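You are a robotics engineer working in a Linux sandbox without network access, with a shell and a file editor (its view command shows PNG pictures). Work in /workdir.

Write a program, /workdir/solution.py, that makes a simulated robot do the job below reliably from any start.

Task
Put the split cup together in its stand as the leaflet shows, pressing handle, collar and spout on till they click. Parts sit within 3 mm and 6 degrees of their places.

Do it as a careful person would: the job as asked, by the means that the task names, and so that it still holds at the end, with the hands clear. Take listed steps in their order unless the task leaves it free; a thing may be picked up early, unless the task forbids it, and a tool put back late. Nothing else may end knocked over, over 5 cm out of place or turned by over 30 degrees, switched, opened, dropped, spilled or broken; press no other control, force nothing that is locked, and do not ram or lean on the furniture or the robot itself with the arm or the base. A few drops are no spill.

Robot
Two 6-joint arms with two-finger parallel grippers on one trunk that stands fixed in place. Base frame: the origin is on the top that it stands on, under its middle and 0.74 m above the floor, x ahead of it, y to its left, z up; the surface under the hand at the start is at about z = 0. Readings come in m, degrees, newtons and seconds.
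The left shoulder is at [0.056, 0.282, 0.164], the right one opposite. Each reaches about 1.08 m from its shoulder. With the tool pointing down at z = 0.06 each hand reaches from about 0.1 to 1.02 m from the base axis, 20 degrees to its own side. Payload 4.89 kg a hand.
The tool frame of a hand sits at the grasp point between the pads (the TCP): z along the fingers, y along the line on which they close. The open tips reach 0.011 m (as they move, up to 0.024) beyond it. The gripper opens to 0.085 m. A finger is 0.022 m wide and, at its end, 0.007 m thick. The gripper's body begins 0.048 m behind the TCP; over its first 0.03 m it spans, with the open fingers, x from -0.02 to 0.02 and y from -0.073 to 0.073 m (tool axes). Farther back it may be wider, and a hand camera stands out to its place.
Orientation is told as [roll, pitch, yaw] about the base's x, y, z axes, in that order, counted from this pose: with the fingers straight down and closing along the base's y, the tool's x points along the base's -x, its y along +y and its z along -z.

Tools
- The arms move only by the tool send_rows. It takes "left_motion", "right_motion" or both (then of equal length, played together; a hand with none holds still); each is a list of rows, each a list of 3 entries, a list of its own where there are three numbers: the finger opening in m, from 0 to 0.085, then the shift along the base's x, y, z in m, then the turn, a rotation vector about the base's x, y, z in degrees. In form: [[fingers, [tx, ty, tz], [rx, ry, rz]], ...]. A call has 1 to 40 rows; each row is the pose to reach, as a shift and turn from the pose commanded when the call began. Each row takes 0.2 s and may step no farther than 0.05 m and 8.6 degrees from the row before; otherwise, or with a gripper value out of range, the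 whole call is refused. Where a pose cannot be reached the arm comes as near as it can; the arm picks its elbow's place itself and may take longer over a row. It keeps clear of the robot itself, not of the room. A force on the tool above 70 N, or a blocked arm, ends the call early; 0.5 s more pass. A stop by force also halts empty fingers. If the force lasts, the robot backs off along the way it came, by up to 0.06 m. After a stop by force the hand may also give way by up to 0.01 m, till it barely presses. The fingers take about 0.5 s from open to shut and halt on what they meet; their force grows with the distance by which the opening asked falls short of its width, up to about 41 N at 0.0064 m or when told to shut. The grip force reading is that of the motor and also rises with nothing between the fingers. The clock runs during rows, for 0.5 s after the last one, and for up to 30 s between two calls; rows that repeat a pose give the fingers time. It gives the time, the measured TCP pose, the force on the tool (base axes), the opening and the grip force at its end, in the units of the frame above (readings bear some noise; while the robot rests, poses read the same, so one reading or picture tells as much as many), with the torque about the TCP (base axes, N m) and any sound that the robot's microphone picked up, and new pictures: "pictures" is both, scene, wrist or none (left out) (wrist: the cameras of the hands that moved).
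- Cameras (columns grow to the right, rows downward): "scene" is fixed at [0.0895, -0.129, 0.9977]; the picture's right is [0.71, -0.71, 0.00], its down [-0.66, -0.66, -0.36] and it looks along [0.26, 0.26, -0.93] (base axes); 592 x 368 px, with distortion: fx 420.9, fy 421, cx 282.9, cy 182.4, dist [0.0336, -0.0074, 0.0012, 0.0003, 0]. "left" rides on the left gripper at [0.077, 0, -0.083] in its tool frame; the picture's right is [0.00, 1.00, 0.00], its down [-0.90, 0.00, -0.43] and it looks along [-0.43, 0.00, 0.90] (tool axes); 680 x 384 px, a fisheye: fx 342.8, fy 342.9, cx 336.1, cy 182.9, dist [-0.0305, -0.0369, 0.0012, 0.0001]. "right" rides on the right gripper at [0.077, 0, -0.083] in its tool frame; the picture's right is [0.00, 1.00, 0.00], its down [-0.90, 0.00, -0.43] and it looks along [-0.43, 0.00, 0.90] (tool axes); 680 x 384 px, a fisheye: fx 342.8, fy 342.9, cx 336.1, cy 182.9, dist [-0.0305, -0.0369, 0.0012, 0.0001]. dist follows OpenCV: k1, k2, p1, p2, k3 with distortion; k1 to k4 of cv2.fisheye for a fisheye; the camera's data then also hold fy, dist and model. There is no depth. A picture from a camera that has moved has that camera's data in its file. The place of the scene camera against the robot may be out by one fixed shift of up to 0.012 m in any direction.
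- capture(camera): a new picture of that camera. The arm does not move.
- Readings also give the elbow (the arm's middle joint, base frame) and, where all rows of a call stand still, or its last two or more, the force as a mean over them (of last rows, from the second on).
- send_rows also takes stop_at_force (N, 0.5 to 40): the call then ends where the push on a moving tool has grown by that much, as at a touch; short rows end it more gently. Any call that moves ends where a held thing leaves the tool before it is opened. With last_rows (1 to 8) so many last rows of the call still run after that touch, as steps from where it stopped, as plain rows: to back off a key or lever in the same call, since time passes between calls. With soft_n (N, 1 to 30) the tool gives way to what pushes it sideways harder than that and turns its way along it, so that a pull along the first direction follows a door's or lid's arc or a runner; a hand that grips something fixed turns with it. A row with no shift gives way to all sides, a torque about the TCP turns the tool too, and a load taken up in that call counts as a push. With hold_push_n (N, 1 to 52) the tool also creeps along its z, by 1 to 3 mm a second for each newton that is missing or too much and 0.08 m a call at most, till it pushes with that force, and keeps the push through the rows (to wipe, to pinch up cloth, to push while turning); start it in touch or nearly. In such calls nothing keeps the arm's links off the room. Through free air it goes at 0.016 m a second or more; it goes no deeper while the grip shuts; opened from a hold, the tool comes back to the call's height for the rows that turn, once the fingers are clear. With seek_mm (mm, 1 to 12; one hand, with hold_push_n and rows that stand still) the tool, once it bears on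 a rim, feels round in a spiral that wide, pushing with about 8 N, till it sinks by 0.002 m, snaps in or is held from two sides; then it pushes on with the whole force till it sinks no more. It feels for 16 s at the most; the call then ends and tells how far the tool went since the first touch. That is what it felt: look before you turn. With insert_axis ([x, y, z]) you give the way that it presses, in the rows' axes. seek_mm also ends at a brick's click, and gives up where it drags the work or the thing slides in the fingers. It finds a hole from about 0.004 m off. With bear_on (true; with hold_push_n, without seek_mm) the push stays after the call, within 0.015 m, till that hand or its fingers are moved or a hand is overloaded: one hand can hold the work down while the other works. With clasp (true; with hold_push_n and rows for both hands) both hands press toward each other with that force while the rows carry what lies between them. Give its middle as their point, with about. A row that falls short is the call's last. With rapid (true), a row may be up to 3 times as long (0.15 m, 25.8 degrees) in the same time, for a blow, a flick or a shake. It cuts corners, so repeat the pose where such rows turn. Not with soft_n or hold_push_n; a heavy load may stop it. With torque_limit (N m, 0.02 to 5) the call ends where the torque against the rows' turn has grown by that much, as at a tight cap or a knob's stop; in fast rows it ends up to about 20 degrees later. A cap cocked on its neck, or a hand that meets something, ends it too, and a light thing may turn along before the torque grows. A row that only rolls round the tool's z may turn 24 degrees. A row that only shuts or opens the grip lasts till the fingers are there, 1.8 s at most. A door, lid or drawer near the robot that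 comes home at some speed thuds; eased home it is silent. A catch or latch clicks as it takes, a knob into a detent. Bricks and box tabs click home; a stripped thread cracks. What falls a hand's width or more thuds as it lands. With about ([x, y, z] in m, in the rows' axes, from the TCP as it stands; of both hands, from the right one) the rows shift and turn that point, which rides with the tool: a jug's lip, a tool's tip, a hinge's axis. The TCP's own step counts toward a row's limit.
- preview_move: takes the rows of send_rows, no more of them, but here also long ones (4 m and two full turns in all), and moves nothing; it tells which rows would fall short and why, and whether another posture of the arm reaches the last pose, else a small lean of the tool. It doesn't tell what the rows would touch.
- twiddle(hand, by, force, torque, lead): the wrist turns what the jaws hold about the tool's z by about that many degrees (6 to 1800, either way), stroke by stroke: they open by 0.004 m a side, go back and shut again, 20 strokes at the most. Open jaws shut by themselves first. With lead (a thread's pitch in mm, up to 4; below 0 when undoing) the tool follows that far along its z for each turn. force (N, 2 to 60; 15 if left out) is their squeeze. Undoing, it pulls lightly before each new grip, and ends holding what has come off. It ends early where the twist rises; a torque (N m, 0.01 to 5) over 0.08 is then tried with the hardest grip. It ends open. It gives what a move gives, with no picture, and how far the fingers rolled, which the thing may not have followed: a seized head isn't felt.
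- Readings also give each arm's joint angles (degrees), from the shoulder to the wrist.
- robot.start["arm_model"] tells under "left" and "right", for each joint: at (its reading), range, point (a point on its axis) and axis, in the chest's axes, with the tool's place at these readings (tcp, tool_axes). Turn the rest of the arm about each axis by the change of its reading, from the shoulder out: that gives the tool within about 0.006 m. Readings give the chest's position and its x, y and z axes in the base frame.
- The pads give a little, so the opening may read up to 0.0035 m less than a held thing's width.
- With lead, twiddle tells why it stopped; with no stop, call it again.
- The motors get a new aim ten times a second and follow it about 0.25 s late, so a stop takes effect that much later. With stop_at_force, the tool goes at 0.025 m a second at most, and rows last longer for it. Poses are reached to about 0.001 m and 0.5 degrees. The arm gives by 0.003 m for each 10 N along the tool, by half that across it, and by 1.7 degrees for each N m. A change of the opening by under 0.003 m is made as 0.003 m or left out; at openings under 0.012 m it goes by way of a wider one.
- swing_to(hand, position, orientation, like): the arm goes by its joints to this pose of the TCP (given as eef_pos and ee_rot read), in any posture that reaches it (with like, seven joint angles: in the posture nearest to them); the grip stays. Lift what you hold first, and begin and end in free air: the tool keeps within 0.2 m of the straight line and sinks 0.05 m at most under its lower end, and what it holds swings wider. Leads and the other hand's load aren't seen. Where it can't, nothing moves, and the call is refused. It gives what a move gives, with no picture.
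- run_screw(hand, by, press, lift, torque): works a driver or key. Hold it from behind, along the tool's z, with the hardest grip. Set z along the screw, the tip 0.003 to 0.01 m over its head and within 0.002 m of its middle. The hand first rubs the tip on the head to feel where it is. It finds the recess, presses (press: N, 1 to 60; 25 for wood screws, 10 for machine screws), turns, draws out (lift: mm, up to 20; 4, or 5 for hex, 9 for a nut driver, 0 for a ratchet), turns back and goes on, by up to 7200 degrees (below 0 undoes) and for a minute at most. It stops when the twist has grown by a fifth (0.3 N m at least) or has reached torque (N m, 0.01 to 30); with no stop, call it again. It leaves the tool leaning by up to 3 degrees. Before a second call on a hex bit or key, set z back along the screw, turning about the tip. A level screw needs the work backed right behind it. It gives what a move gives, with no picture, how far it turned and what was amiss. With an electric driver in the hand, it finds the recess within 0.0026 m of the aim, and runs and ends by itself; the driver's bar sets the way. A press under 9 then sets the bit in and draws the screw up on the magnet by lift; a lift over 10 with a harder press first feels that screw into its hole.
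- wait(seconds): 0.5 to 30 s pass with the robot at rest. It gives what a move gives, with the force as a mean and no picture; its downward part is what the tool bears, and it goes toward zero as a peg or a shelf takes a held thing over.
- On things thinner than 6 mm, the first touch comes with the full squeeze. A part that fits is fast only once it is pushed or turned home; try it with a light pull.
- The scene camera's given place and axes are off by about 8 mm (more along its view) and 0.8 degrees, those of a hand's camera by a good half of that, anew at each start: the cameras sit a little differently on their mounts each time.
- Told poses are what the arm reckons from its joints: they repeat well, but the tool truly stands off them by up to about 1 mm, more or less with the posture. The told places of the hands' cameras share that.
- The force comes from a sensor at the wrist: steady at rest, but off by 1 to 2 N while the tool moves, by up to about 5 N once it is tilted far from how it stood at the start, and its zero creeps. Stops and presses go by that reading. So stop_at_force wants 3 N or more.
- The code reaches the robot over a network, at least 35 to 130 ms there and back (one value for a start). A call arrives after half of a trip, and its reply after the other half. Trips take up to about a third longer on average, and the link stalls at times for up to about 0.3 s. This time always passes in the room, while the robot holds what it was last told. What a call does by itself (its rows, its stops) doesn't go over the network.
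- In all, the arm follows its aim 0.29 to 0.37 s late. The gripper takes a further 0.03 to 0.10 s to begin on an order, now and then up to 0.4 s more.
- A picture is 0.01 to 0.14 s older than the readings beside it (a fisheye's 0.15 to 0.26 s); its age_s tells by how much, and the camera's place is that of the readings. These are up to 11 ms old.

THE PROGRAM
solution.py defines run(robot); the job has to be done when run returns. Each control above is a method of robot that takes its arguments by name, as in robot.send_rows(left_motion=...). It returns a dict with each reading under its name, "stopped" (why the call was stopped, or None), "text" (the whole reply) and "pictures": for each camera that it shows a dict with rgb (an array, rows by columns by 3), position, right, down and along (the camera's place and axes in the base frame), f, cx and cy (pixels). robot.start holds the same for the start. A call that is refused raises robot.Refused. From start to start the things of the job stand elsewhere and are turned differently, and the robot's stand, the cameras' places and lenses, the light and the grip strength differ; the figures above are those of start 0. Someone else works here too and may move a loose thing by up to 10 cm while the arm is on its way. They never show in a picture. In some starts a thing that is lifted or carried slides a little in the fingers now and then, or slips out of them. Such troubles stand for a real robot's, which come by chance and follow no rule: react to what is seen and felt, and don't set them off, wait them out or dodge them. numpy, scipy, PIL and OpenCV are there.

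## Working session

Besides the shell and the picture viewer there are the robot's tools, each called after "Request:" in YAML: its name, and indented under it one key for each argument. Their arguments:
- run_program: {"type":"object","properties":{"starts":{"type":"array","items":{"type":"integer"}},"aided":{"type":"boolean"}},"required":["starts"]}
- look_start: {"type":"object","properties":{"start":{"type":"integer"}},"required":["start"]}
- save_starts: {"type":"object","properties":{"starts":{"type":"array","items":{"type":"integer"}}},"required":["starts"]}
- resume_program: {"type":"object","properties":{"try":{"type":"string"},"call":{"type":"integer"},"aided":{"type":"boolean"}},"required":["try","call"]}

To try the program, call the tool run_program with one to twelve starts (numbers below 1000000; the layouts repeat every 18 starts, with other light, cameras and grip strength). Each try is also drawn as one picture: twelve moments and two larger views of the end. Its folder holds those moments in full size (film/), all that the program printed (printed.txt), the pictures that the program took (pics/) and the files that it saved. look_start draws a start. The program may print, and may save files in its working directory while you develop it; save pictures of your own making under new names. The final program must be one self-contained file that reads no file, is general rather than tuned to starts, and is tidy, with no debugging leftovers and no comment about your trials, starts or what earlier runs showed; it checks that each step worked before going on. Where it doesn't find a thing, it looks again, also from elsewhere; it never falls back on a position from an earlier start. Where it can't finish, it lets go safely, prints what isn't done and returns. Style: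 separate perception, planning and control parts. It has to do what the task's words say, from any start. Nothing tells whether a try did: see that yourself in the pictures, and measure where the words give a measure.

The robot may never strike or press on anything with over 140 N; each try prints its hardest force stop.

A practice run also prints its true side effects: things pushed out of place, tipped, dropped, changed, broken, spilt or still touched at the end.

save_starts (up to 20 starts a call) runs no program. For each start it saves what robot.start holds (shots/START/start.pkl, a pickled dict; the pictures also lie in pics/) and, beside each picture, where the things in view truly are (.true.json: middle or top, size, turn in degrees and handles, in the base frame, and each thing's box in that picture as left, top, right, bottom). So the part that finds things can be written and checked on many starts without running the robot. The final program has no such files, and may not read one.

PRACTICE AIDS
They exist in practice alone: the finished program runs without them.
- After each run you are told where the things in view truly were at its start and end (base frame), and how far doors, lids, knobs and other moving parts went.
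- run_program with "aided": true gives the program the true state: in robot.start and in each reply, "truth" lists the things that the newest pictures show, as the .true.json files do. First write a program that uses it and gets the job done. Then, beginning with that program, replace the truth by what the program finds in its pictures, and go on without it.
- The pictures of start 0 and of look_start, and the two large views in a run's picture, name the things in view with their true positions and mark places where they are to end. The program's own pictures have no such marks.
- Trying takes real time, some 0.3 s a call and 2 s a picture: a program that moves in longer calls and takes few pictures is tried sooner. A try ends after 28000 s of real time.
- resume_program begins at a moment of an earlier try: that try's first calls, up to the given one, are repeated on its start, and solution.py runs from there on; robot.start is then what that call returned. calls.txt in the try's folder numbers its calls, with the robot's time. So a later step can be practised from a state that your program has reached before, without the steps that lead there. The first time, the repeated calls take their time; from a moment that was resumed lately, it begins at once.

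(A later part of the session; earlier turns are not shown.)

```bash
cd /workdir && cat src/30_search.py src/40_scene.py src/50_arm.py
```

```text
# ======================================================================================
# Perception, part 2: finding a part anywhere in the pictures
# ======================================================================================

def unexplained(view, colour, known, inside):
    """Where the picture has this colour within the working area, less the grippers and the known things."""
    height, width = view.lit.shape
    rays = view.rays(np.stack(np.meshgrid(np.arange(1, width, 3), np.arange(1, height, 3)), -1))
    expected = view.cast(rays.reshape(-1, 3), [*known, *view.grippers])[2].reshape(rays.shape[:2])

    def mask(cells):
        cells = cv2.dilate(cells.astype(np.uint8), np.ones((3, 3), np.uint8))
        return np.kron(cells, np.ones((3, 3), np.uint8))[:height, :width] > 0

    area = mask(inside(view.on_level(rays, 0.01)) | inside(view.on_level(rays, 0.1)))
    explained = mask(np.isin(expected, (colour, "black")))
    if colour == "white":
        brightness = view.rgb[..., 1]
        explained |= mask(expected == "grey") & (brightness < 0.8 * np.median(brightness[view.lit > 0]))
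    match = likeness(cv2.GaussianBlur(view.rgb, (0, 0), 0.8), colour)
    return (match * area * view.lit * ~explained).astype(np.float32)


def seeds(view, match, shape, most=5):
    """Rays to the densest patches of a colour map, at the size that the shape would have."""
    size = view.camera.focal[0] * shape.radius / view.eye[2]
    dense = cv2.GaussianBlur(cv2.medianBlur(match, 3), (0, 0), 0.5 * size)
    rays = []
    while len(rays) < most and dense.max() > 0.04:
        spot = cv2.minMaxLoc(dense)[3]
        rays.append(view.rays(spot))
        cv2.circle(dense, spot, int(1.5 * size), 0, -1)
    return rays


class Window:
    """A small pinhole picture of a colour map round a spot, in which a shape's outline is slid about."""
    CELLS = 22

    def __init__(self, view, match, spot, shape, known):
        self.view, self.shape, self.spot = view, shape, spot
        ray, cell = unit(spot - view.eye), 1.2 * shape.radius / np.linalg.norm(spot - view.eye) / self.CELLS
        right = unit(np.cross(ray, view.pose[:3, 1]))
        u, v = np.meshgrid(*2 * [np.arange(-2 * self.CELLS, 2 * self.CELLS + 1) * cell])
        rays = unit(ray + u[..., None] * right + v[..., None] * np.cross(ray, right))
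        self.match = sample(match, view.pixels(view.eye + rays))
        self.rays = rays[self.CELLS:-self.CELLS, self.CELLS:-self.CELLS]
        self.open_to = view.cast(self.rays.reshape(-1, 3), known)[0] + 15 * MM

    def slide(self, attitude):
        """The best score of the outline in this attitude, and the ray on which it is reached."""
        placed = [(self.shape, centred(self.shape, attitude, self.spot))]
        depth, _, colour, _ = cast(self.view.eye, self.rays.reshape(-1, 3), placed)
        whole, inner = (mask.reshape(self.rays.shape[:2]).astype(np.float32)
                        for mask in (colour == self.shape.colour, (colour == self.shape.colour) & (depth < self.open_to)))
        rim = cv2.dilate(whole, np.ones((7, 7), np.uint8)) - whole
        scores = cv2.matchTemplate(self.match, (inner - rim) / max(inner.sum(), 1), cv2.TM_CCORR)
        _, score, _, (column, row) = cv2.minMaxLoc(scores)
        return score * inner.sum() ** 0.15 / self.CELLS ** 0.3, self.rays[row, column]


def centred(shape, attitude, spot):
    """The shape's pose in this attitude with its middle on the spot."""
    return moved(attitude, spot - carry(attitude, shape.middle))


def resting_guesses(view, kind, known, inside):
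    """Scored rough poses of a part at rest, from how well its outline covers the picture's patches of its colour."""
    shape = SHAPES[kind]
    match = unexplained(view, shape.colour, known, inside)
    for ray, (rest, period) in itertools.product(seeds(view, match, shape), RESTS[kind]):
        attitudes, height = [turn(Z, yaw) @ rest for yaw in range(0, period, 15)], carry(rest, shape.middle)[2]
        window = Window(view, match, view.on_level(ray, height), shape, [])
        score, nearer = max(map(window.slide, attitudes[::2]), key=lambda slid: slid[0])
        if score > 0.2:
            slid = list(map(Window(view, match, view.on_level(nearer, height), shape, []).slide, attitudes))
            for k, (score, best) in enumerate(slid):
                if score >= max(0.3, slid[k - 1][0], slid[(k + 1) % len(slid)][0]):
                    yield score, centred(shape, attitudes[k], view.on_level(best, height))


def crossing(views, rays):
    """Where two rays come nearest to each other, and by how much they miss."""
    lengths = np.linalg.lstsq(np.column_stack([rays[0], -rays[1]]), views[1].eye - views[0].eye, rcond=None)[0]
    ends = [view.eye + length * ray for view, length, ray in zip(views, lengths, rays)]
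    return np.mean(ends, 0), np.linalg.norm(ends[0] - ends[1])


def tumbled_guesses(views, kind, known, inside):
    """Scored rough poses of a part that may lie anyhow, from two pictures."""
    shape, count = SHAPES[kind], 110
    attitudes = [turn(Z, 137.5 * k) @ turn(Y, np.arccos(1 - (2 * k + 1) / count) / DEG) @ turn(Z, spin)
                 for k in range(count) for spin in range(0, RESTS[kind][0][1], 20)]
    matches = [unexplained(view, shape.colour, known, inside) for view in views]
    for rays in itertools.product(*[seeds(view, match, shape, 3) for view, match in zip(views, matches)]):
        spot, miss = crossing(views, rays)
        if miss < 0.6 * shape.radius and -0.02 < spot[2] < 0.18:
            for some in (attitudes[::7], attitudes):
                windows, found = [Window(view, match, spot, shape, known) for view, match in zip(views, matches)], []
                for attitude in some:
                    scores, best = zip(*[window.slide(attitude) for window in windows])
                    middle, miss = crossing(views, best)
                    found.append((np.mean(scores) - miss / shape.radius, middle, attitude))
                score, spot, _ = max(found, key=lambda guess: guess[0])
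                if score < 0.15:
                    break
            else:
                yield from ((score, centred(shape, attitude, middle)) for score, middle, attitude in found if score > 0.15)


def agreement(views, body, others):
    """For each colour of the body that is in sight, how well the pictures have it there."""
    matches = defaultdict(list)
    for view in views:
        points = carry(body.seen_in(view), body.shape.flesh)
        pixels = view.pixels(points)[None]
        _, _, colour, owner = view.cast(unit(points - view.eye), [body, *others, *view.grippers])
        seen = (owner == 0) & (sample(view.lit, pixels, cv2.INTER_NEAREST)[0] > 0)
        for name in set(colour[seen]):
            matches[name].extend(likeness(sample(view.rgb, pixels)[0, seen & (colour == name)], name))
    return {name: np.mean(values) for name, values in matches.items() if len(values) >= 8}


def shows(view, body, others):
    return agreement([view], body, others).get(body.shape.colour, 0) > 0.3


def merit(views, body, others):
    """How well a fitted body's edges and colours agree with the pictures."""
    return body.fidelity * body.evidence ** 0.25 * (1 + min(agreement(views, body, others).values(), default=0))


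def same_place(a, b, shape):
    return np.linalg.norm(carry(a, shape.corners) - carry(b, shape.corners), axis=1).max() < 0.3 * shape.radius


def borne_out(kind, guesses, first, views, known, spread, tries):
    """Fits the best guesses to the pictures that gave them and then to all. Yields the parts that stand up to it."""
    tried = []
    for _, pose in sorted(guesses, key=lambda guess: -guess[0]):
        if len(tried) < tries and not any(same_place(pose, other, SHAPES[kind]) for other in tried):
            tried.append(pose)
            body = Body(kind, pose).expect_resting(*spread)
            fit(first, [body], known, COARSE)
            if body.support > 0.35 and len(views) > len(first):
                fit(views, [body], known, FINE)
            if body.support > 0.45 and body.evidence > 30 and any(shows(view, body, known) for view in first):
                yield body


def look_alike(kind):
    """A turn of the part that leaves it looking much the same though it would no longer fit, or None."""
    spin = {"collar": turn(X, 180), "long divider": turn(Y, 90), "medium divider": turn(Y, 90)}.get(kind)
    middle = pose_of(SHAPES[kind].middle)
    return None if spin is None else middle @ spin @ inverse(middle)


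def likelier_pose(body, views, others):
    """The body's pose or, if the pictures fit that clearly better, its look-alike."""
    spin = look_alike(body.kind)
    if spin is None:
        return body.pose
    trials = [Body(body.kind, pose, body.hand).expect_resting(2, 2, 2, 2) for pose in (body.pose, body.pose @ spin)]
    for trial in trials:
        fit(views, [trial], others, FINE)
    return trials[1].pose if trials[1].fidelity > trials[0].fidelity + 0.025 else body.pose


def search(kind, views, known, inside, mislaid=False, hints=()):
    """The part of this kind that the pictures bear out best, or None.

    A part is taken to be at rest, unless it is mislaid: then it may lie anyhow, or at one of the hinted poses.
    """
    found, sightings = [], 0
    for view in views:
        if sightings < 2 or mislaid:
            bodies = list(borne_out(kind, resting_guesses(view, kind, known, inside), [view], views, known, (6, 10, 10, 4), 6))
            found, sightings = found + bodies, sightings + bool(bodies)
    if mislaid:
        found += borne_out(kind, [(1, pose) for pose in hints], views, views, known, (3, 3, 2, 4), len(hints))
        plainest = sorted(views, key=lambda view: -unexplained(view, SHAPES[kind].colour, known, inside).sum())
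        for pair in itertools.combinations(plainest, 2):
            found += borne_out(kind, tumbled_guesses(pair, kind, known, inside), pair, views, known, (12, 12, 8, 8), 30)
            if any(body.support > 0.6 for body in found):
                break
    best = max((body for body in found if inside(body.middle)), key=lambda body: merit(views, body, known), default=None)
    if best is not None and mislaid:
        best.pose = likelier_pose(best, views, known)
    return best


def calibrate(views, stand, inside):
    """Fits the stand and the cameras' mounts to pictures from several sides."""
    cameras = list({id(view.camera): view.camera for view in views}.values())
    traces = []
    for view in views:
        alone = search("stand", [view], [], inside)
        if alone is not None and np.all(np.array(apart(alone.pose, stand.pose)) < (0.04, 10)):
            traces += [replace(edges, body=stand) for edges in fit([view], [alone], reaches=(2,))]
    stand.pose = pose_of([*stand.pose[:2, 3], BOARD_THICKNESS + STAND_HEIGHT]) @ turn(Z, heading(stand.pose[:3, 0]))
    stand.expect_resting(0.1, 5, 20, 0.5)
    for camera in cameras:
        camera.expect((0.4, 0.4, 0.4, 3, 3, 3))
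    for tolerance in (40, 20, 10, 5, 3):
        adjust(traces, [stand, *cameras], tolerance)
    used = [edges.view for edges in traces]
    fit(used, [stand], reaches=SETTLED, loose=cameras + [view.sway.expect(SWAY) for view in used])


# ======================================================================================
# Perception, part 3: what is known of the scene
# ======================================================================================

KIT = ("cup", "collar", "handle", "spout", "lid", "long divider", "medium divider", "medium divider",
       "short divider", "short divider")


def swaying(views, scale=2):
    return [view.sway.expect(scale * np.array(SWAY), prior=np.eye(4)) for view in views]


def best_start(kind, hand, poses, views, others, spread, frame):
    """Fits a part from each of the poses and returns the pose that the pictures bear out best. The first is favoured."""
    trials = [Body(kind, pose, hand).expect(spread, frame) for pose in poses]
    for trial in trials:
        fit(views, [trial], others, COARSE)
    merits = [merit(views, trial, others) for trial in trials]
    merits[0] *= 1.1
    return trials[int(np.argmax(merits))].pose


class Scene:
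    """The stand and what is fixed with it, the loose parts, the fitted ones and the one in a hand."""

    def __init__(self):
        self.stand = self.held = self.last_seen = None
        self.fixtures, self.loose, self.fitted = [Body("mast", np.eye(4))], [], []
        self.fallen = set()

    def bodies(self, without=None):
        return [body for body in (*self.fixtures, *self.loose, *self.fitted) if body is not without]

    def in_sight(self, *without):
        """All that can hide something in a picture."""
        bodies = [body for body in (*self.bodies(), self.held) if body not in (None, *without)]
        return [body for body in bodies if body.shape.colour != "room"]

    def load(self, hand):
        return self.held if self.held and self.held.hand == hand else None

    def mate(self, kind):
        return next(body for body in (self.stand, *self.fitted) if body.kind == kind)

    def inside(self, points):
        """Whether points lie over the part of the table where the kit can be."""
        if self.stand is None:
            return (points[..., 0] > 0.05) & (points[..., 0] < 0.65) & (np.abs(points[..., 1]) < 0.6)
        local = carry(inverse(self.stand.pose), points)
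        return (np.abs(local[..., 0] - 0.03) < 0.58) & (local[..., 1] > -0.4) & (local[..., 1] < 0.21)

    def anchor(self, stand):
        self.stand, self.last_seen = stand.expect(None), stand.middle
        self.fixtures[1:] = [stand, Body("board", stand.pose), Body("room", stand.pose)]

    def missing(self):
        known = Counter(body.kind for body in (*self.loose, *self.fitted, self.held) if body)
        return list((Counter(KIT) - known).elements())

    def find(self, kind, views, **options):
        """Adds a part of this kind to the loose ones, if the pictures show one that isn't known yet."""
        part = search(kind, views, self.in_sight(), self.inside, **options)
        if part is not None:
            part.views = [view for view in views if shows(view, part, self.in_sight())]
            self.loose.append(part)

    def forget(self, part, where):
        self.loose, self.fitted = ([body for body in group if body is not part] for group in (self.loose, self.fitted))
        self.held, self.last_seen = None if part is self.held else self.held, where

    def track(self, part, view):
        """Brings a part at rest up to date from a new picture. Returns whether the picture bears it out."""
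        others = self.in_sight(part, self.held)
        trial = Body(part.kind, part.pose).expect_resting(1.5, 2, 2.5, 1)
        fit([view], [trial], others, FINE)
        if trial.support < 0.4 or not shows(view, trial, others):
            return False
        earlier = [old for old in part.views[-3:] if shows(old, trial, others)]
        part.pose, part.views = trial.pose, earlier + [view]
        fit(part.views, [part.expect_resting(2, 3, 3, 1.5)], others, FINE, swaying(earlier, 1))
        return True

    def gauge_held(self, views, mate=None, afresh=False):
        """Measures the held part, and the part that takes it, against the stand. Returns whether it was seen.

        Afresh, it also tries the poses into which the part may have slid in the fingers.
        """
        held, spread, pads = self.held, (1.5, 4, 1.5, 3, 1, 3), shift(z=15 * MM)
        if afresh:
            slid = [shift(z=drop * MM) @ pads @ turn(Y, angle) @ inverse(pads) @ held.pose
                    for drop in (0, 7) for angle in (0, -9, 9, -20, 20, -33, 33)]
            held.pose = best_start(held.kind, held.hand, slid, views, self.in_sight(held), spread, pads)
        bodies = [held.expect(spread, pads)] + ([self.stand] if mate else [])
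        if mate not in (None, self.stand):
            bodies.append(mate.expect_resting(0.15, 1.2, 1, 0.3, mate.seat))
        fit(views, bodies, self.in_sight(*bodies), COARSE, swaying(views) if mate else [])
        if afresh and held.kind in self.fallen:
            held.pose = likelier_pose(held, views, self.in_sight(held))
        return held.support > 0.4 and held.evidence > 15

    def gauge_placed(self, part, views, heights):
        """Measures a part that was let go over its seat, at about one of these heights. Returns whether it was seen."""
        starts = [moved(part.seat, height * Z) for height in heights]
        part.pose = best_start(part.kind, None, starts, views, self.in_sight(part), (2, 2, 2, 1.5, 1.5, 4), pose_of(part.middle))
        others = self.in_sight(part, self.stand)
        fit(views, [part.expect_resting(2, 2, 1.5, 4), self.stand], others, FINE, swaying(views))
        return part.support > 0.3 and part.evidence > 15 and agreement(views, part, others).get(part.shape.colour, 0) > 0.3


# ======================================================================================
# Planning, part 1: the arms' kinematics and bulk
# ======================================================================================

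HANDS = ("left", "right")
OTHER = {"left": "right", "right": "left"}
WIDE = 0.085


class Arm:
    """One arm, built from the model that the robot tells. Its links are chains of balls."""

    def __init__(self, model, chest):
        self.real = [k for k, axis in enumerate(model["axis"]) if np.any(axis)]
        self.at = np.array(model["at"])[self.real]
        self.low, self.high = np.array(model["range"])[self.real].T + [[5], [-5]]
        self.points = carry(chest, np.array(model["point"])[self.real])
        self.axes = unit(np.array(model["axis"])[self.real]) @ chest[:3, :3].T
        self.tool_at = chest @ pose_of(model["tcp"], Rotation.from_matrix(np.transpose(model["tool_axes"])).as_matrix())
        self.screws = np.zeros((6, 4, 4))
        self.screws[:, :3, :3] = np.cross(self.axes[:, None], np.eye(3)).transpose(0, 2, 1)
        self.screws[:, :3, 3] = -np.cross(self.axes, self.points)
        self.link, self.centres, self.radii = self.bulk()

    def bulk(self):
        base, shoulder, elbow, wrist, roll, _ = self.points
        out, pitch, hand = unit(shoulder - base), unit(roll - wrist), self.tool_at[:3, 2]
        cross = roll + self.axes[4] * (self.axes[4] @ (self.tool_at[:3, 3] - roll))
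        upper_end = elbow + out * (out @ (shoulder - elbow))
        chains = [
            (0, base - 0.13 * Z, base, 0.078), (1, base, base + 0.17 * out, 0.08), (1, shoulder, upper_end, 0.05),
            (1, elbow, upper_end + 0.02 * out, 0.068), (2, elbow, wrist, 0.045), (2, wrist - 0.035 * pitch, wrist, 0.048),
            (3, wrist, roll, 0.045), (3, roll - 0.3 * (cross - roll), roll, 0.048), (4, roll, cross, 0.045),
            (4, cross - 0.03 * hand, cross, 0.048), (5, cross, cross + 0.08 * hand, 0.043)]
        balls = [(link, centre, radius) for link, start, end, radius in chains
                 for centre in np.linspace(start, end, int(np.linalg.norm(end - start) / (0.6 * radius)) + 2)]
        hand_balls = [((0, 0, -0.125), 0.048), ((0.08, 0, -0.1), 0.028), ((-0.04, 0, -0.1), 0.03),
                      *[((0, side * y, z), radius) for side in (-1, 1)
                        for y, z, radius in ((0.045, -0.07, 0.04), (0.04, -0.03, 0.035), (0.025, 0.005, 0.03))]]
        balls += [(6, carry(self.tool_at, centre), radius) for centre, radius in hand_balls]
        return (np.array(column) for column in zip(*balls))

    def frames(self, joints):
        """How each link has moved from the posture in which the model was told."""
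        angles = ((joints - self.at) * DEG)[:, None, None]
        steps = np.eye(4) + np.sin(angles) * self.screws + (1 - np.cos(angles)) * (self.screws @ self.screws)
        return np.array(list(itertools.accumulate(steps, np.matmul)))

    def tool(self, joints):
        return self.frames(joints)[5] @ self.tool_at

    def balls(self, joints):
        frames = self.frames(joints)[np.minimum(self.link, 5)]
        return np.einsum("nij,nj->ni", frames[:, :3, :3], self.centres) + frames[:, :3, 3]

    def first_guess(self, pose):
        """The starting posture, swung toward the pose and with the hand rolled as it asks."""
        joints = self.at.copy()
        here, there = (carry(p, -0.24 * Z) - self.points[0] for p in (self.tool_at, pose))
        aside = (self.points[4] - self.points[0]) @ self.axes[1]
        slant = [np.arcsin(np.clip(aside / np.hypot(*v[:2]), -1, 1)) / DEG for v in (here, there)]
        joints[0] += wrap(heading(there) - slant[1] - heading(here) + slant[0]) * self.axes[0, 2]
        axes = self.tool(joints)[:3, :3].T @ pose[:3, :3]
        roll = np.arctan2(axes[1, 0] - axes[0, 1], axes[0, 0] + axes[1, 1]) / DEG
        joints[5] += roll * np.sign(self.axes[5] @ self.tool_at[:3, 2])
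        return joints

    def solve(self, pose, near=None):
        """Joint angles that reach the pose, continuing from near if given; None if there are none."""
        joints = self.first_guess(pose) if near is None else near.copy()
        for _ in range(25):
            frames = self.frames(joints)
            tool = frames[5] @ self.tool_at
            error = np.r_[pose[:3, 3] - tool[:3, 3], 0.15 * np.cross(tool[:3, :3].T, pose[:3, :3].T).sum(0)]
            if np.linalg.norm(error) < 0.05 * MM:
                if near is None:
                    joints[5] = wrap(joints[5])
                return joints if np.all((joints > self.low) & (joints < self.high)) and 15 < joints[4] < 165 else None
            axes = np.einsum("nij,nj->ni", frames[:, :3, :3], self.axes)
            points = np.einsum("nij,nj->ni", frames[:, :3, :3], self.points) + frames[:, :3, 3]
            jacobian = np.hstack([np.cross(axes, tool[:3, 3] - points), 0.3 * axes]).T
            step = jacobian.T @ np.linalg.solve(jacobian @ jacobian.T + 1e-4 * np.eye(6), error) / DEG
            joints += step * min(1, 25 / np.abs(step).max())
        return None

    def self_clearance(self, centres):
        """How far the wrist and hand are from the upper arm, and the hand from the forearm."""
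        gaps = cdist(centres, centres) - self.radii[:, None] - self.radii
        return min(gaps[self.link <= 1][:, self.link >= 3].min(), gaps[self.link == 2][:, self.link == 6].min())
```

```bash
cd /workdir && cat src/55_grasps.py src/60_planner.py
```

```text
# ======================================================================================
# Planning, part 2: the leaflet's steps, and the ways to hold and press each part
# ======================================================================================

@dataclass
class Step:
    kind: str
    mate: str               # what takes the part
    seats: list             # where it may end in the mate's frame; all of them look the same
    entry: float            # the height over its seat at which it first meets what takes it
    let_go: float = 0.0     # the height from which it slides home by itself
    clicks: bool = False

    @property
    def deep_enough(self):
        """The height over its seat under which the part is surely in."""
        return max(self.let_go + 2.5 * MM, 0.55 * self.entry * self.clicks)


def groove(kind, offset):
    """A divider's step. It fits either way round and either way up."""
    flips = (np.eye(4), shift(z=75 * MM) @ turn(X, 180))
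    seats = [shift(0, offset * MM, 4 * MM) @ turn(Z, yaw) @ flip for yaw in (0, 180) for flip in flips]
    return Step(kind, "cup", seats, 76 * MM, let_go=20 * MM)


def any_yaw(height):
    return [shift(z=height * MM) @ turn(Z, yaw) for yaw in range(0, 360, 30)]


LEAFLET = [
    Step("cup", "stand", [np.eye(4)], 20 * MM),
    groove("long divider", 0),
    groove("medium divider", 13), groove("medium divider", -13),
    groove("short divider", 26), groove("short divider", -26),
    Step("handle", "cup", [shift(56.7 * MM, 0, 36 * MM)], 24 * MM, clicks=True),
    Step("collar", "cup", any_yaw(72), 8 * MM, clicks=True),
    Step("spout", "cup", [shift(-56.3 * MM, 0, 36 * MM)], 28 * MM, clicks=True),
    Step("lid", "collar", any_yaw(9), 7 * MM),
]


def nearest_seat(step, seats, pose):
    """The seat that takes the least turning from this pose; a round part needs none about its axis."""
    seat = min(seats, key=lambda seat: apart(seat, pose)[1])
    return seat @ turn(Z, heading((inverse(seat) @ pose)[:3, 0])) if step.kind in ("collar", "lid") else seat


def off_seat(step, seat, pose):
    """How far the part's middle is over its seat and to the side of it, and by what angle the part is turned."""
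    offset = carry(pose, SHAPES[step.kind].middle) - carry(seat, SHAPES[step.kind].middle)
    return offset[2], np.hypot(*offset[:2]), apart(seat, pose)[1]


def is_in(step, seats, pose, highest):
    """Whether a part at this pose is in line with a seat and no higher over it than this."""
    height, aside, angle = off_seat(step, nearest_seat(step, seats, pose), pose)
    return -4 * MM < height < highest and aside < 2.5 * MM and angle < 4


@dataclass(eq=False)
class Grasp:
    pose: np.ndarray        # the tool in the part's frame
    width: float
    opening: float
    cost: float = 0.0


ALL_ROUND = range(0, 360, 15)


def pinches(point, across, approach, width, depths, leans=(0,), cost=0.0, spare=9):
    """Grasps at a point, in mm, with the tips this far beyond it. The camera may be on either side."""
    grasps = []
    for depth, lean, side in itertools.product(depths, leans, (1, -1)):
        along, closing = turn(across, lean)[:3, :3] @ unit(approach), side * unit(across)
        origin = np.array(point) * MM + along * (depth * MM - fingertip(width * MM))
        pose = pose_of(origin, np.column_stack([np.cross(closing, along), closing, along]))
        grasps.append(Grasp(pose, width * MM, min((width + spare) * MM, WIDE), cost + (depths[0] - depth) / 20))
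    return grasps


def radial(angle):
    return turn(Z, angle)[:3, 0]


def grasps_of(kind):
    """Batches of grasps; those that hold the part best cost least."""
    fan = (0, -15, 15, -30, 30, -45, 45)
    if kind == "cup":
        for side in (1, -1):
            yield pinches((0, side * 40.9, 70), Y, -Z, 4.7, [10], fan)
        for x, width in ((57, 20), (-57, 16)):
            yield pinches((x, 0, 46), Y, -Z, width, [7], ALL_ROUND, 0.5)
        yield pinches((-57, 0, 46), Z, X, 28, [7], ALL_ROUND, 0.5)
        yield pinches((57, 0, 30.3), Z, X, 59.5, [7], ALL_ROUND, 0.5)
        yield pinches((56, 0, 10), Y, Z, 6, [8], fan, 0.5)
    elif kind == "handle":
        for z in (-3, -10):
            yield pinches((44.45, 0, z), X, -Z, 14.5, [6, 3, 0, -2.5], ALL_ROUND, abs(z) / 40)
            yield pinches((44.45, 0, z), Y, -Z, 17.2, [5], ALL_ROUND, 0.1)
        for x in (21, 15, 27):
            yield pinches((x, 0, 29), Z, X, 10, [6, 3, 0, -2.5], ALL_ROUND, abs(x - 21) / 40)
            yield pinches((x, 0, 29), Y, -Z, 18, [6], ALL_ROUND, 0.1)
    elif kind == "collar":
        for angle in range(0, 360, 30):
            yield pinches(40.4 * radial(angle) + 12 * Z, radial(angle), -Z, 15, [3.5], fan[:3])
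            yield pinches(40.4 * radial(angle) + 8 * Z, radial(angle), Z, 15, [6], fan[:3], 0.2)
            yield pinches(41 * radial(angle) + 8 * Z, Z, -radial(angle), 16, [6], fan[:5], 0.5)
    elif kind == "spout":
        for side in (1, -1):
            yield pinches((2, side * 14.9, 62.5), (-0.204, side * 0.979, 0), -Z, 3, [3.2], fan[:3])
        yield pinches((0, 0, 36), X, Y, 14, [6, 3, 0], ALL_ROUND, 0.5)
        yield pinches((0, 0, 36), Y, X, 15.4, [6, 3, 0], ALL_ROUND, 0.5)
    elif kind == "lid":
        for angle in range(0, 180, 30):
            yield pinches((0, 0, 28), radial(angle), -Z, 23.4, [10, 5], ALL_ROUND, spare=14)
            yield pinches((0, 0, 8.5), radial(angle), Z, 78.2, [5, 2], fan[:3], 0.5)
        for angle in range(0, 360, 30):
            yield pinches(29 * radial(angle) + 5 * Z, Z, -radial(angle), 10, [6], cost=0.5)
    else:
        length = 2 * SHAPES[kind].high[0] / MM
        for side in (1, -1):
            yield pinches((0, 0, 37.5 + side * 29.5), Y, -side * Z, 3, [8], fan)
            yield pinches((side * (length / 2 - 8), 0, 37.5), Y, -side * X, 3, [8], fan, 0.3)
            for across, width in ((X, length), (Z, 75)):
                for aside in (0, 15, -15):
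                    yield pinches(37.5 * Z + aside * np.cross(across, Y), across, side * Y, width, [2.2],
                                  cost=0.5 + abs(aside) / 100, spare=14)


def clear_of_part(kind, grasp):
    gripper = gripper_shape(grasp.opening)
    return SHAPES[kind].clearance(carry(grasp.pose, gripper.skin), np.zeros(len(gripper.skin)), 2 * MM) > 1.5 * MM


@functools.lru_cache(maxsize=None)
def usable_grasps(kind):
    return [grasp for batch in grasps_of(kind) for grasp in batch if clear_of_part(kind, grasp)]


def presses_of(kind):
    """Ways to set the fingertips on top of a seated part."""
    if kind == "collar":
        return [press for angle in range(0, 180, 30) for press in pinches((0, 0, 16), radial(angle), -Z, 72, [0], spare=0)]
    if kind == "spout":
        return pinches((4, 0, 67.3), Y, -Z, 21, [0], spare=0)
    top = (3.5, 0, 34) if kind == "handle" else (0, 0, SHAPES[kind].high[2] / MM)
    return [] if kind == "cup" else [press for across in (X, Y) for press in pinches(top, across, -Z, 0, [0], spare=0)]


# ======================================================================================
# Planning, part 3: postures, routes, grasps and viewpoints that keep clear of things
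# ======================================================================================

STANDOFF, LIFT, HOVER, CRUISE = 50 * MM, 45 * MM, 6 * MM, 0.13
HORIZON, SLACK, MOST_LEAN, EASY_REACH = 15 * MM, 4 * MM, 65, 0.68


def backed_off(tool, distance=STANDOFF):
    return tool @ shift(z=-distance)


def raised(pose, height):
    return moved(pose, height * Z)


def lean_of(tool):
    return angle_between(tool[:3, 2], -Z)


def camera_pose(target, azimuth, slant, distance, offset=0):
    """A camera that sees the target along a line this far from the vertical, offset degrees toward the fingers."""
    level = turn(Z, azimuth)
    sight = (level @ turn(Y, -slant))[:3, :3] @ -Z
    axes = (level @ turn(Y, offset - slant))[:3, :3] @ np.column_stack([Y, X, -Z])
    return pose_of(target - distance * sight, axes)


def hand_bodies(tool, gap, load=None):
    """A gripper at this pose and what it holds, as bodies in the base frame."""
    return [Body("gripper", tool, shape=gripper_shape(gap))] + ([Body(load.kind, tool @ load.pose)] if load else [])


def clearances(movers, bodies, horizon=HORIZON):
    """For each body, how far the movers are from it, if that is under the horizon."""
    least = np.full(len(bodies), horizon)
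    for mover, (k, body) in itertools.product(movers, enumerate(bodies)):
        local, shape = inverse(body.pose) @ mover.pose, mover.shape
        if body.shape.clearance(carry(local, [shape.middle]), np.array([shape.radius]), horizon) < horizon:
            least[k] = body.shape.clearance(carry(local, shape.skin), np.zeros(len(shape.skin)), least[k])
    return least


def refuges_of(arm):
    """Postures in which an arm can wait: first in front of its shoulder, then higher and farther to its own side."""
    base, side = arm.points[0] * [1, 1, 0], np.sign(arm.points[0, 1])
    tools = [pose_of(base) @ turn(Z, side * swing) @ shift(0.36, -side * 0.135, height) @ turn(Y, 180)
             for swing in (0, 20, 50, 85) for height in (0.27, 0.42)]
    return [joints for joints in map(arm.solve, tools) if joints is not None]


@dataclass
class Handover:
    """The giver holds the part at this pose, and the other hand takes it with this grasp."""
    pose: np.ndarray
    grasp: Grasp


class Planner:
    def __init__(self, driver, scene, cameras):
        self.driver, self.scene, self.cameras, self.arms = driver, scene, cameras, driver.arms
        self.refuges = {hand: refuges_of(arm) for hand, arm in self.arms.items()}
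        self.spurned = Counter()

    # ---- postures ----

    def arms_gap(self, hand, joints, other_joints, close=False):
        """How much more than they need the two arms keep apart. If close, the grippers are left to a finer test."""
        arm, other = self.arms[hand], self.arms[OTHER[hand]]
        gaps = cdist(arm.balls(joints), other.balls(other_joints)) - arm.radii[:, None] - other.radii
        return gaps[~(close & (arm.link == 6)[:, None] & (other.link == 6))].min() - 12 * MM

    def link_gaps(self, hand, joints, bodies):
        """How far the links keep from each body, from each other and from where they have been blocked before."""
        arm = self.arms[hand]
        centres, links = arm.balls(joints), (arm.link > 0) & (arm.link < 6)
        gaps = [body.shape.clearance(carry(inverse(body.pose), centres[links]), arm.radii[links], SLACK) for body in bodies]
        gaps += [(np.abs(joints - blocked)[:3].max() - 3) * 5 * MM for blocked in self.driver.blocked_at[hand]]
        return np.array([*gaps, arm.self_clearance(centres) + SLACK])

    def posture(self, hand, tool, gap, bodies, margin, near=None):
        """Joint angles that put the tool there with the margin all round the gripper, or None."""
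        joints = self.arms[hand].solve(tool, near)
        if (joints is None or self.link_gaps(hand, joints, bodies).min() < SLACK
                or np.any(clearances(hand_bodies(tool, gap), bodies, 2 * margin) < margin)):
            return None
        return joints

    def can_make_way(self, hand, joints):
        """Whether the other arm has somewhere to wait while this one is in the posture."""
        other = OTHER[hand]
        return any(self.arms_gap(hand, joints, refuge) > SLACK and self.link_gaps(other, refuge, self.scene.fixtures).min() > 0
                   for refuge in self.refuges[other])

    # ---- grasps ----

    def can_grasp(self, hand, grasp, pose, bodies, lift=LIFT):
        """Whether the hand can come to this grasp of a part so placed, and raise it or lower it there."""
        tool = pose @ grasp.pose
        joints = self.posture(hand, tool, grasp.opening, bodies, 1.2 * MM) if lean_of(tool) < MOST_LEAN else None
        return joints is not None and self.can_make_way(hand, joints) and all(
            self.posture(hand, there, grasp.opening, bodies, 1.2 * MM, joints) is not None
            for there in (backed_off(tool), backed_off(tool, STANDOFF / 3), raised(tool, lift), raised(tool, lift / 3)))

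    def awkwardness(self, hand, tool):
        """A cost for a leaning tool, a long reach and a wrist that is rolled far round."""
        to_base = (self.arms[hand].points[0] - tool[:3, 3]) * [1, 1, 0]
        return (lean_of(tool) / 45) ** 2 + 3 * np.linalg.norm(to_base) + (angle_between(tool[:3, 0], to_base) / 180) ** 2

    def options(self, hands, grasps, poses):
        """Tuples of cost, hand, grasp and pose for holding a part at one of the poses, cheapest first."""
        return sorted(((grasp.cost + self.spurned[hand, grasp] + self.awkwardness(hand, pose @ grasp.pose), hand, grasp, pose)
                       for hand, grasp, pose in itertools.product(hands, grasps, poses)
                       if lean_of(pose @ grasp.pose) < MOST_LEAN), key=lambda option: option[0])

    def can_fit(self, hand, grasp, step, seat, bodies):
        return self.can_grasp(hand, grasp, raised(seat, step.let_go), bodies, step.entry - step.let_go + 15 * MM)

    def seats_for(self, hand, grasp, step, seats, pose):
        """Yields the seats to which the hand can bring the part from this pose with this grasp, best first."""
        options = sorted(self.options([hand], [grasp], seats), key=lambda o: o[0] + apart(o[3], pose)[1] / 120)
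        return (seat for *_, seat in options if self.can_fit(hand, grasp, step, seat, self.scene.bodies()))

    def ways_to_pick(self, part, step, seats):
        """Yields pairs of hand and grasp: some that fit the part, some that pass it on, and some that reach far for it."""
        bodies = self.scene.bodies(part)
        picks = self.options(HANDS, usable_grasps(part.kind), [part.pose])
        direct = sorted(((cost + onward + apart(part.pose, seat)[1] / 120, hand, grasp, seat) for cost, hand, grasp, _ in picks
                         for onward, _, _, seat in self.options([hand], [grasp], seats)), key=lambda option: option[0])

        @functools.lru_cache(maxsize=None)
        def can_pick(hand, grasp):
            return self.can_grasp(hand, grasp, part.pose, bodies)

        def fitting(hands):
            return ((hand, grasp) for _, hand, grasp, seat in direct
                    if hand in hands and can_pick(hand, grasp) and self.can_fit(hand, grasp, step, seat, bodies))

        def passing(hands):
            feasible = ((hand, grasp) for _, hand, grasp, _ in picks if hand in hands and can_pick(hand, grasp))
            return (way for way in itertools.islice(feasible, 12) if next(self.handovers(*way, step, seats, bodies), None))

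        near = {hand for hand, arm in self.arms.items() if np.hypot(*(part.middle - arm.points[0])[:2]) < EASY_REACH}
        for hands, ways in itertools.product((near, set(HANDS) - near), (fitting, passing)):
            yield from itertools.islice(ways(hands), 3)

    def choose_press(self, part, pose):
        """The nearest hand that can press on a fitted part at this pose, and how. None if there is none."""
        def effort(hand, press):
            return np.divide(apart(self.driver.tool(hand), pose @ press.pose), (0.1, 100)).sum()

        options = sorted(itertools.product(HANDS, presses_of(part.kind)), key=lambda option: effort(*option))
        return next((option for option in options if self.can_grasp(*option, pose, self.scene.bodies(part))), None)

    def free_spots(self, kind, pose):
        """Poses in this attitude at which a part can be set down on the board clear of all else."""
        pose = raised(pose, BOARD_THICKNESS - carry(pose, SHAPES[kind].corners)[:, 2].min())
        for x, y in itertools.product((-0.15, 0.14, -0.22, 0.26), (-0.07, 0, 0.07)):
            place = carry(self.scene.stand.pose, (x, y, 0))
            spot = moved(pose, (place - carry(pose, SHAPES[kind].middle)) * [1, 1, 0])
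            if clearances([Body(kind, raised(spot, HORIZON + MM))], self.scene.bodies()).min() >= HORIZON:
                yield spot

    def handovers(self, giver, hold, step, seats, bodies):
        """Yields ways for the other hand to take the part in mid-air with a grasp that can fit it."""
        taker = OTHER[giver]
        giving = [Body("gripper", pose, shape=gripper_shape(gap))
                  for pose, gap in ((hold.pose, hold.width), (hold.pose, hold.opening), (backed_off(hold.pose, 15 * MM), hold.opening))]
        tried = set()
        for _, _, grasp, seat in self.options([taker], usable_grasps(step.kind), seats):
            taking = [body for back in (0, 15 * MM) for body in hand_bodies(backed_off(grasp.pose, back), grasp.opening)]
            if (grasp in tried or angle_between(grasp.pose[:3, 2], hold.pose[:3, 2]) < 55
                    or clearances(taking, giving).min() < 6 * MM or not self.can_fit(taker, grasp, step, seat, bodies)):
                continue
            tried.add(grasp)
            for pose in self.meetings(giver, hold, grasp):
                tools = {giver: pose @ hold.pose, taker: pose @ grasp.pose}
                joints = {hand: self.posture(hand, tools[hand], WIDE, bodies, 20 * MM) for hand in HANDS}
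                if (all(joints[hand] is not None and self.arms[hand].solve(backed_off(tools[hand]), joints[hand]) is not None
                        for hand in HANDS) and self.arms_gap(giver, joints[giver], joints[taker], close=True) > SLACK):
                    yield Handover(pose, grasp)
                    break

    def meetings(self, giver, hold, grasp):
        """Poses of a part high over the board at which each hand comes to it from its own side."""
        ways = hold.pose[:3, 2], grasp.pose[:3, 2]
        across = unit(ways[0] - ways[1])
        onward = ways[0] + ways[1] + 0.05 * np.cross(across, hold.pose[:3, 1])
        sideways = -np.sign(self.arms[giver].points[0, 1]) * Y
        axes = Rotation.align_vectors([sideways, -Z], [across, unit(onward)], weights=[np.inf, 1])[0].as_matrix()
        for pitch, roll, x, yaw in itertools.product((-20, -50, 10), (0, 20, -20), (0.36, 0.44), (0, 25, -25)):
            yield shift(x, 0, 0.23) @ turn(Z, yaw) @ turn(Y, pitch) @ turn(X, roll) @ pose_of(axes=axes)

    # ---- routes ----

    def climb(self, hand, joints, gap, load, height):
        """Yields postures that raise the tool till all that it carries is above the height, as far as it reaches."""
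        arm = self.arms[hand]
        tool = arm.tool(joints)
        rise = height - min(carry(body.pose, body.shape.corners)[:, 2].min() for body in hand_bodies(tool, gap, load))
        for level in np.linspace(0, rise, int(rise / (15 * MM)) + 2)[1:] if rise > 0 else ():
            joints = arm.solve(raised(tool, level), joints)
            if joints is None:
                return
            yield joints

    @staticmethod
    def swing(postures):
        """Close-set postures on straight lines in joint space through these."""
        path = []
        for a, b in zip(postures, postures[1:]):
            count = int(np.abs(b - a) @ [0.7, 0.7, 0.6, 0.3, 0.3, 0.15] / 1.5) + 1
            path += [a + (b - a) * (k + 1) / count for k in range(count)]
        return path

    def detours(self, hand, start, goal):
        """Yields lists of postures to pass through on the way, the plainest first."""
        arm, random = self.arms[hand], np.random.default_rng(0)
        behind = [arm.solve(backed_off(arm.tool(joints), 0.08), joints) for joints in (start, goal)]
        yield from ([], [joints for joints in behind if joints is not None], self.refuges[hand][:1])
        for _ in range(25):
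            midway = start + random.uniform(0.2, 0.8, 6) * (goal - start)
            via = arm.solve(moved(arm.tool(midway), random.uniform((-0.15, -0.15, 0), (0.15, 0.15, 0.2))), midway)
            if via is not None:
                yield [via]

    def route(self, hand, goal, other_joints=None):
        """Tool poses on a clear way to the goal posture, over the top of things; None if there is none."""
        driver, arm, other = self.driver, self.arms[hand], OTHER[hand]
        start, other_joints = driver.joints(hand), driver.joints(other) if other_joints is None else other_joints
        if np.abs(goal - start).max() < 0.3:
            return []
        load = self.scene.load(hand)
        gap = driver.gap(hand) if load else driver.opening[hand]
        other_hand = hand_bodies(self.arms[other].tool(other_joints), driver.gap(other), self.scene.load(other))
        bodies = self.scene.bodies() + other_hand

        def hand_room(joints):
            return clearances(hand_bodies(arm.tool(joints), gap, load), bodies)

        def arm_room(joints):
            return np.append(self.link_gaps(hand, joints, bodies), self.arms_gap(hand, joints, other_joints, close=True))

        def is_free(joints):
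            return np.all(arm_room(joints) >= arm_margins) and np.all(hand_room(joints) >= hand_margins)

        if min(hand_room(goal).min(), arm_room(goal).min()) < 0:
            return None
        tightest = np.minimum(hand_room(start), hand_room(goal))
        hand_margins, arm_margins = np.minimum(0.7 * tightest, tightest - MM), np.minimum(arm_room(start) - MM, 0)
        distance, angle = apart(arm.tool(start), arm.tool(goal))
        heights = (0,) * int(distance < 0.04 and angle < 20) + (CRUISE, CRUISE + 0.04, CRUISE + 0.1)
        climbs = [[[joints, *itertools.takewhile(is_free, self.climb(hand, joints, gap, load, height))]
                   for joints in (start, goal)] for height in heights]
        for via, (up, down) in itertools.product(self.detours(hand, start, goal), climbs):
            across = self.swing([up[-1], *via, down[-1]])
            if all(is_free(joints) for first in (4, 2, 0, 1, 3) for joints in across[first::5]):
                return [arm.tool(joints) for joints in up[1:] + across + down[-2::-1]]
        return None

    def trip(self, hand, goal, *later):
        """Pairs of hand and route that take the arm to the goal posture; None if there is no way.

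        The other arm goes first, if it has to make way for that or for the later postures.
        """
        other, giving = OTHER[hand], self.scene.load(OTHER[hand]) is not None
        for waiting in [self.driver.joints(other)] + ([] if giving else self.refuges[other]):
            if all(self.arms_gap(hand, joints, waiting, close=giving) > 0 for joints in (goal, *later)):
                retreat = self.route(other, waiting)
                route = None if retreat is None else self.route(hand, goal, waiting)
                if route is not None:
                    return [(other, retreat), (hand, route)]
        return None

    # ---- viewpoints ----

    def lookout(self, hand, target, azimuth, slant, distance, offset=0):
        """A clear posture for such a look at the target, or None."""
        tool = camera_pose(target, azimuth, slant, distance, offset) @ inverse(self.cameras[hand].pose)
        return self.posture(hand, tool, WIDE, self.scene.bodies(), 20 * MM)

    def bearings(self, target):
        """Pairs of hand and azimuth for a look at the target, the handiest first."""
        bases = {hand: arm.points[0] for hand, arm in self.arms.items()}
        return [(hand, heading(target - bases[hand]) + swing)
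                for hand in sorted(HANDS, key=lambda hand: np.linalg.norm(target - bases[hand]))
                for swing in (30, -30, 60, -60, 0, 90, -90, 135, -135, 180)]

    def watching(self, hand, tools, gap, shape, pose):
        """Postures from which the hand sees a part that the other hand works on at these tool poses, best first."""
        worker, now = OTHER[hand], self.driver.joints(hand)
        working = [joints for joints in (self.arms[worker].solve(tool) for tool in tools) if joints is not None]
        points = carry(pose, shape.flesh[:60])
        target, first_eye = points.mean(0), (tools[0] @ self.cameras[worker].pose)[:3, 3]
        placed = [(shape, pose), (gripper_shape(gap), tools[0]), *[(body.shape, body.pose) for body in self.scene.bodies()]]

        def worth(joints):
            camera = self.arms[hand].tool(joints) @ self.cameras[hand].pose
            eye = camera[:3, 3]
            if angle_between(camera[:3, 2], target - eye) > 20:
                return -1
            seen = np.mean(cast(eye, unit(points - eye), placed)[3] == 0)
            crossing = abs(np.sin((heading(eye - target) - heading(first_eye - target)) * DEG))
            return (seen * (0.4 + 0.6 * min(crossing, 0.8)) * (0.25 / np.linalg.norm(eye - target)) ** 0.5
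                    - np.abs(joints - now).sum() / 3000 + 0.1 * (joints is now))

        ahead = heading(target - self.arms[hand].points[0])
        options = [self.lookout(hand, target, ahead + swing, slant, distance, 6)
                   for swing in range(-100, 101, 20) for slant in (45, 60) for distance in (0.24, 0.3)]
        options = [joints for joints in options + [now] if joints is not None
                   and all(self.arms_gap(hand, joints, other) > SLACK for other in working)]
        return sorted(options, key=worth, reverse=True)
```

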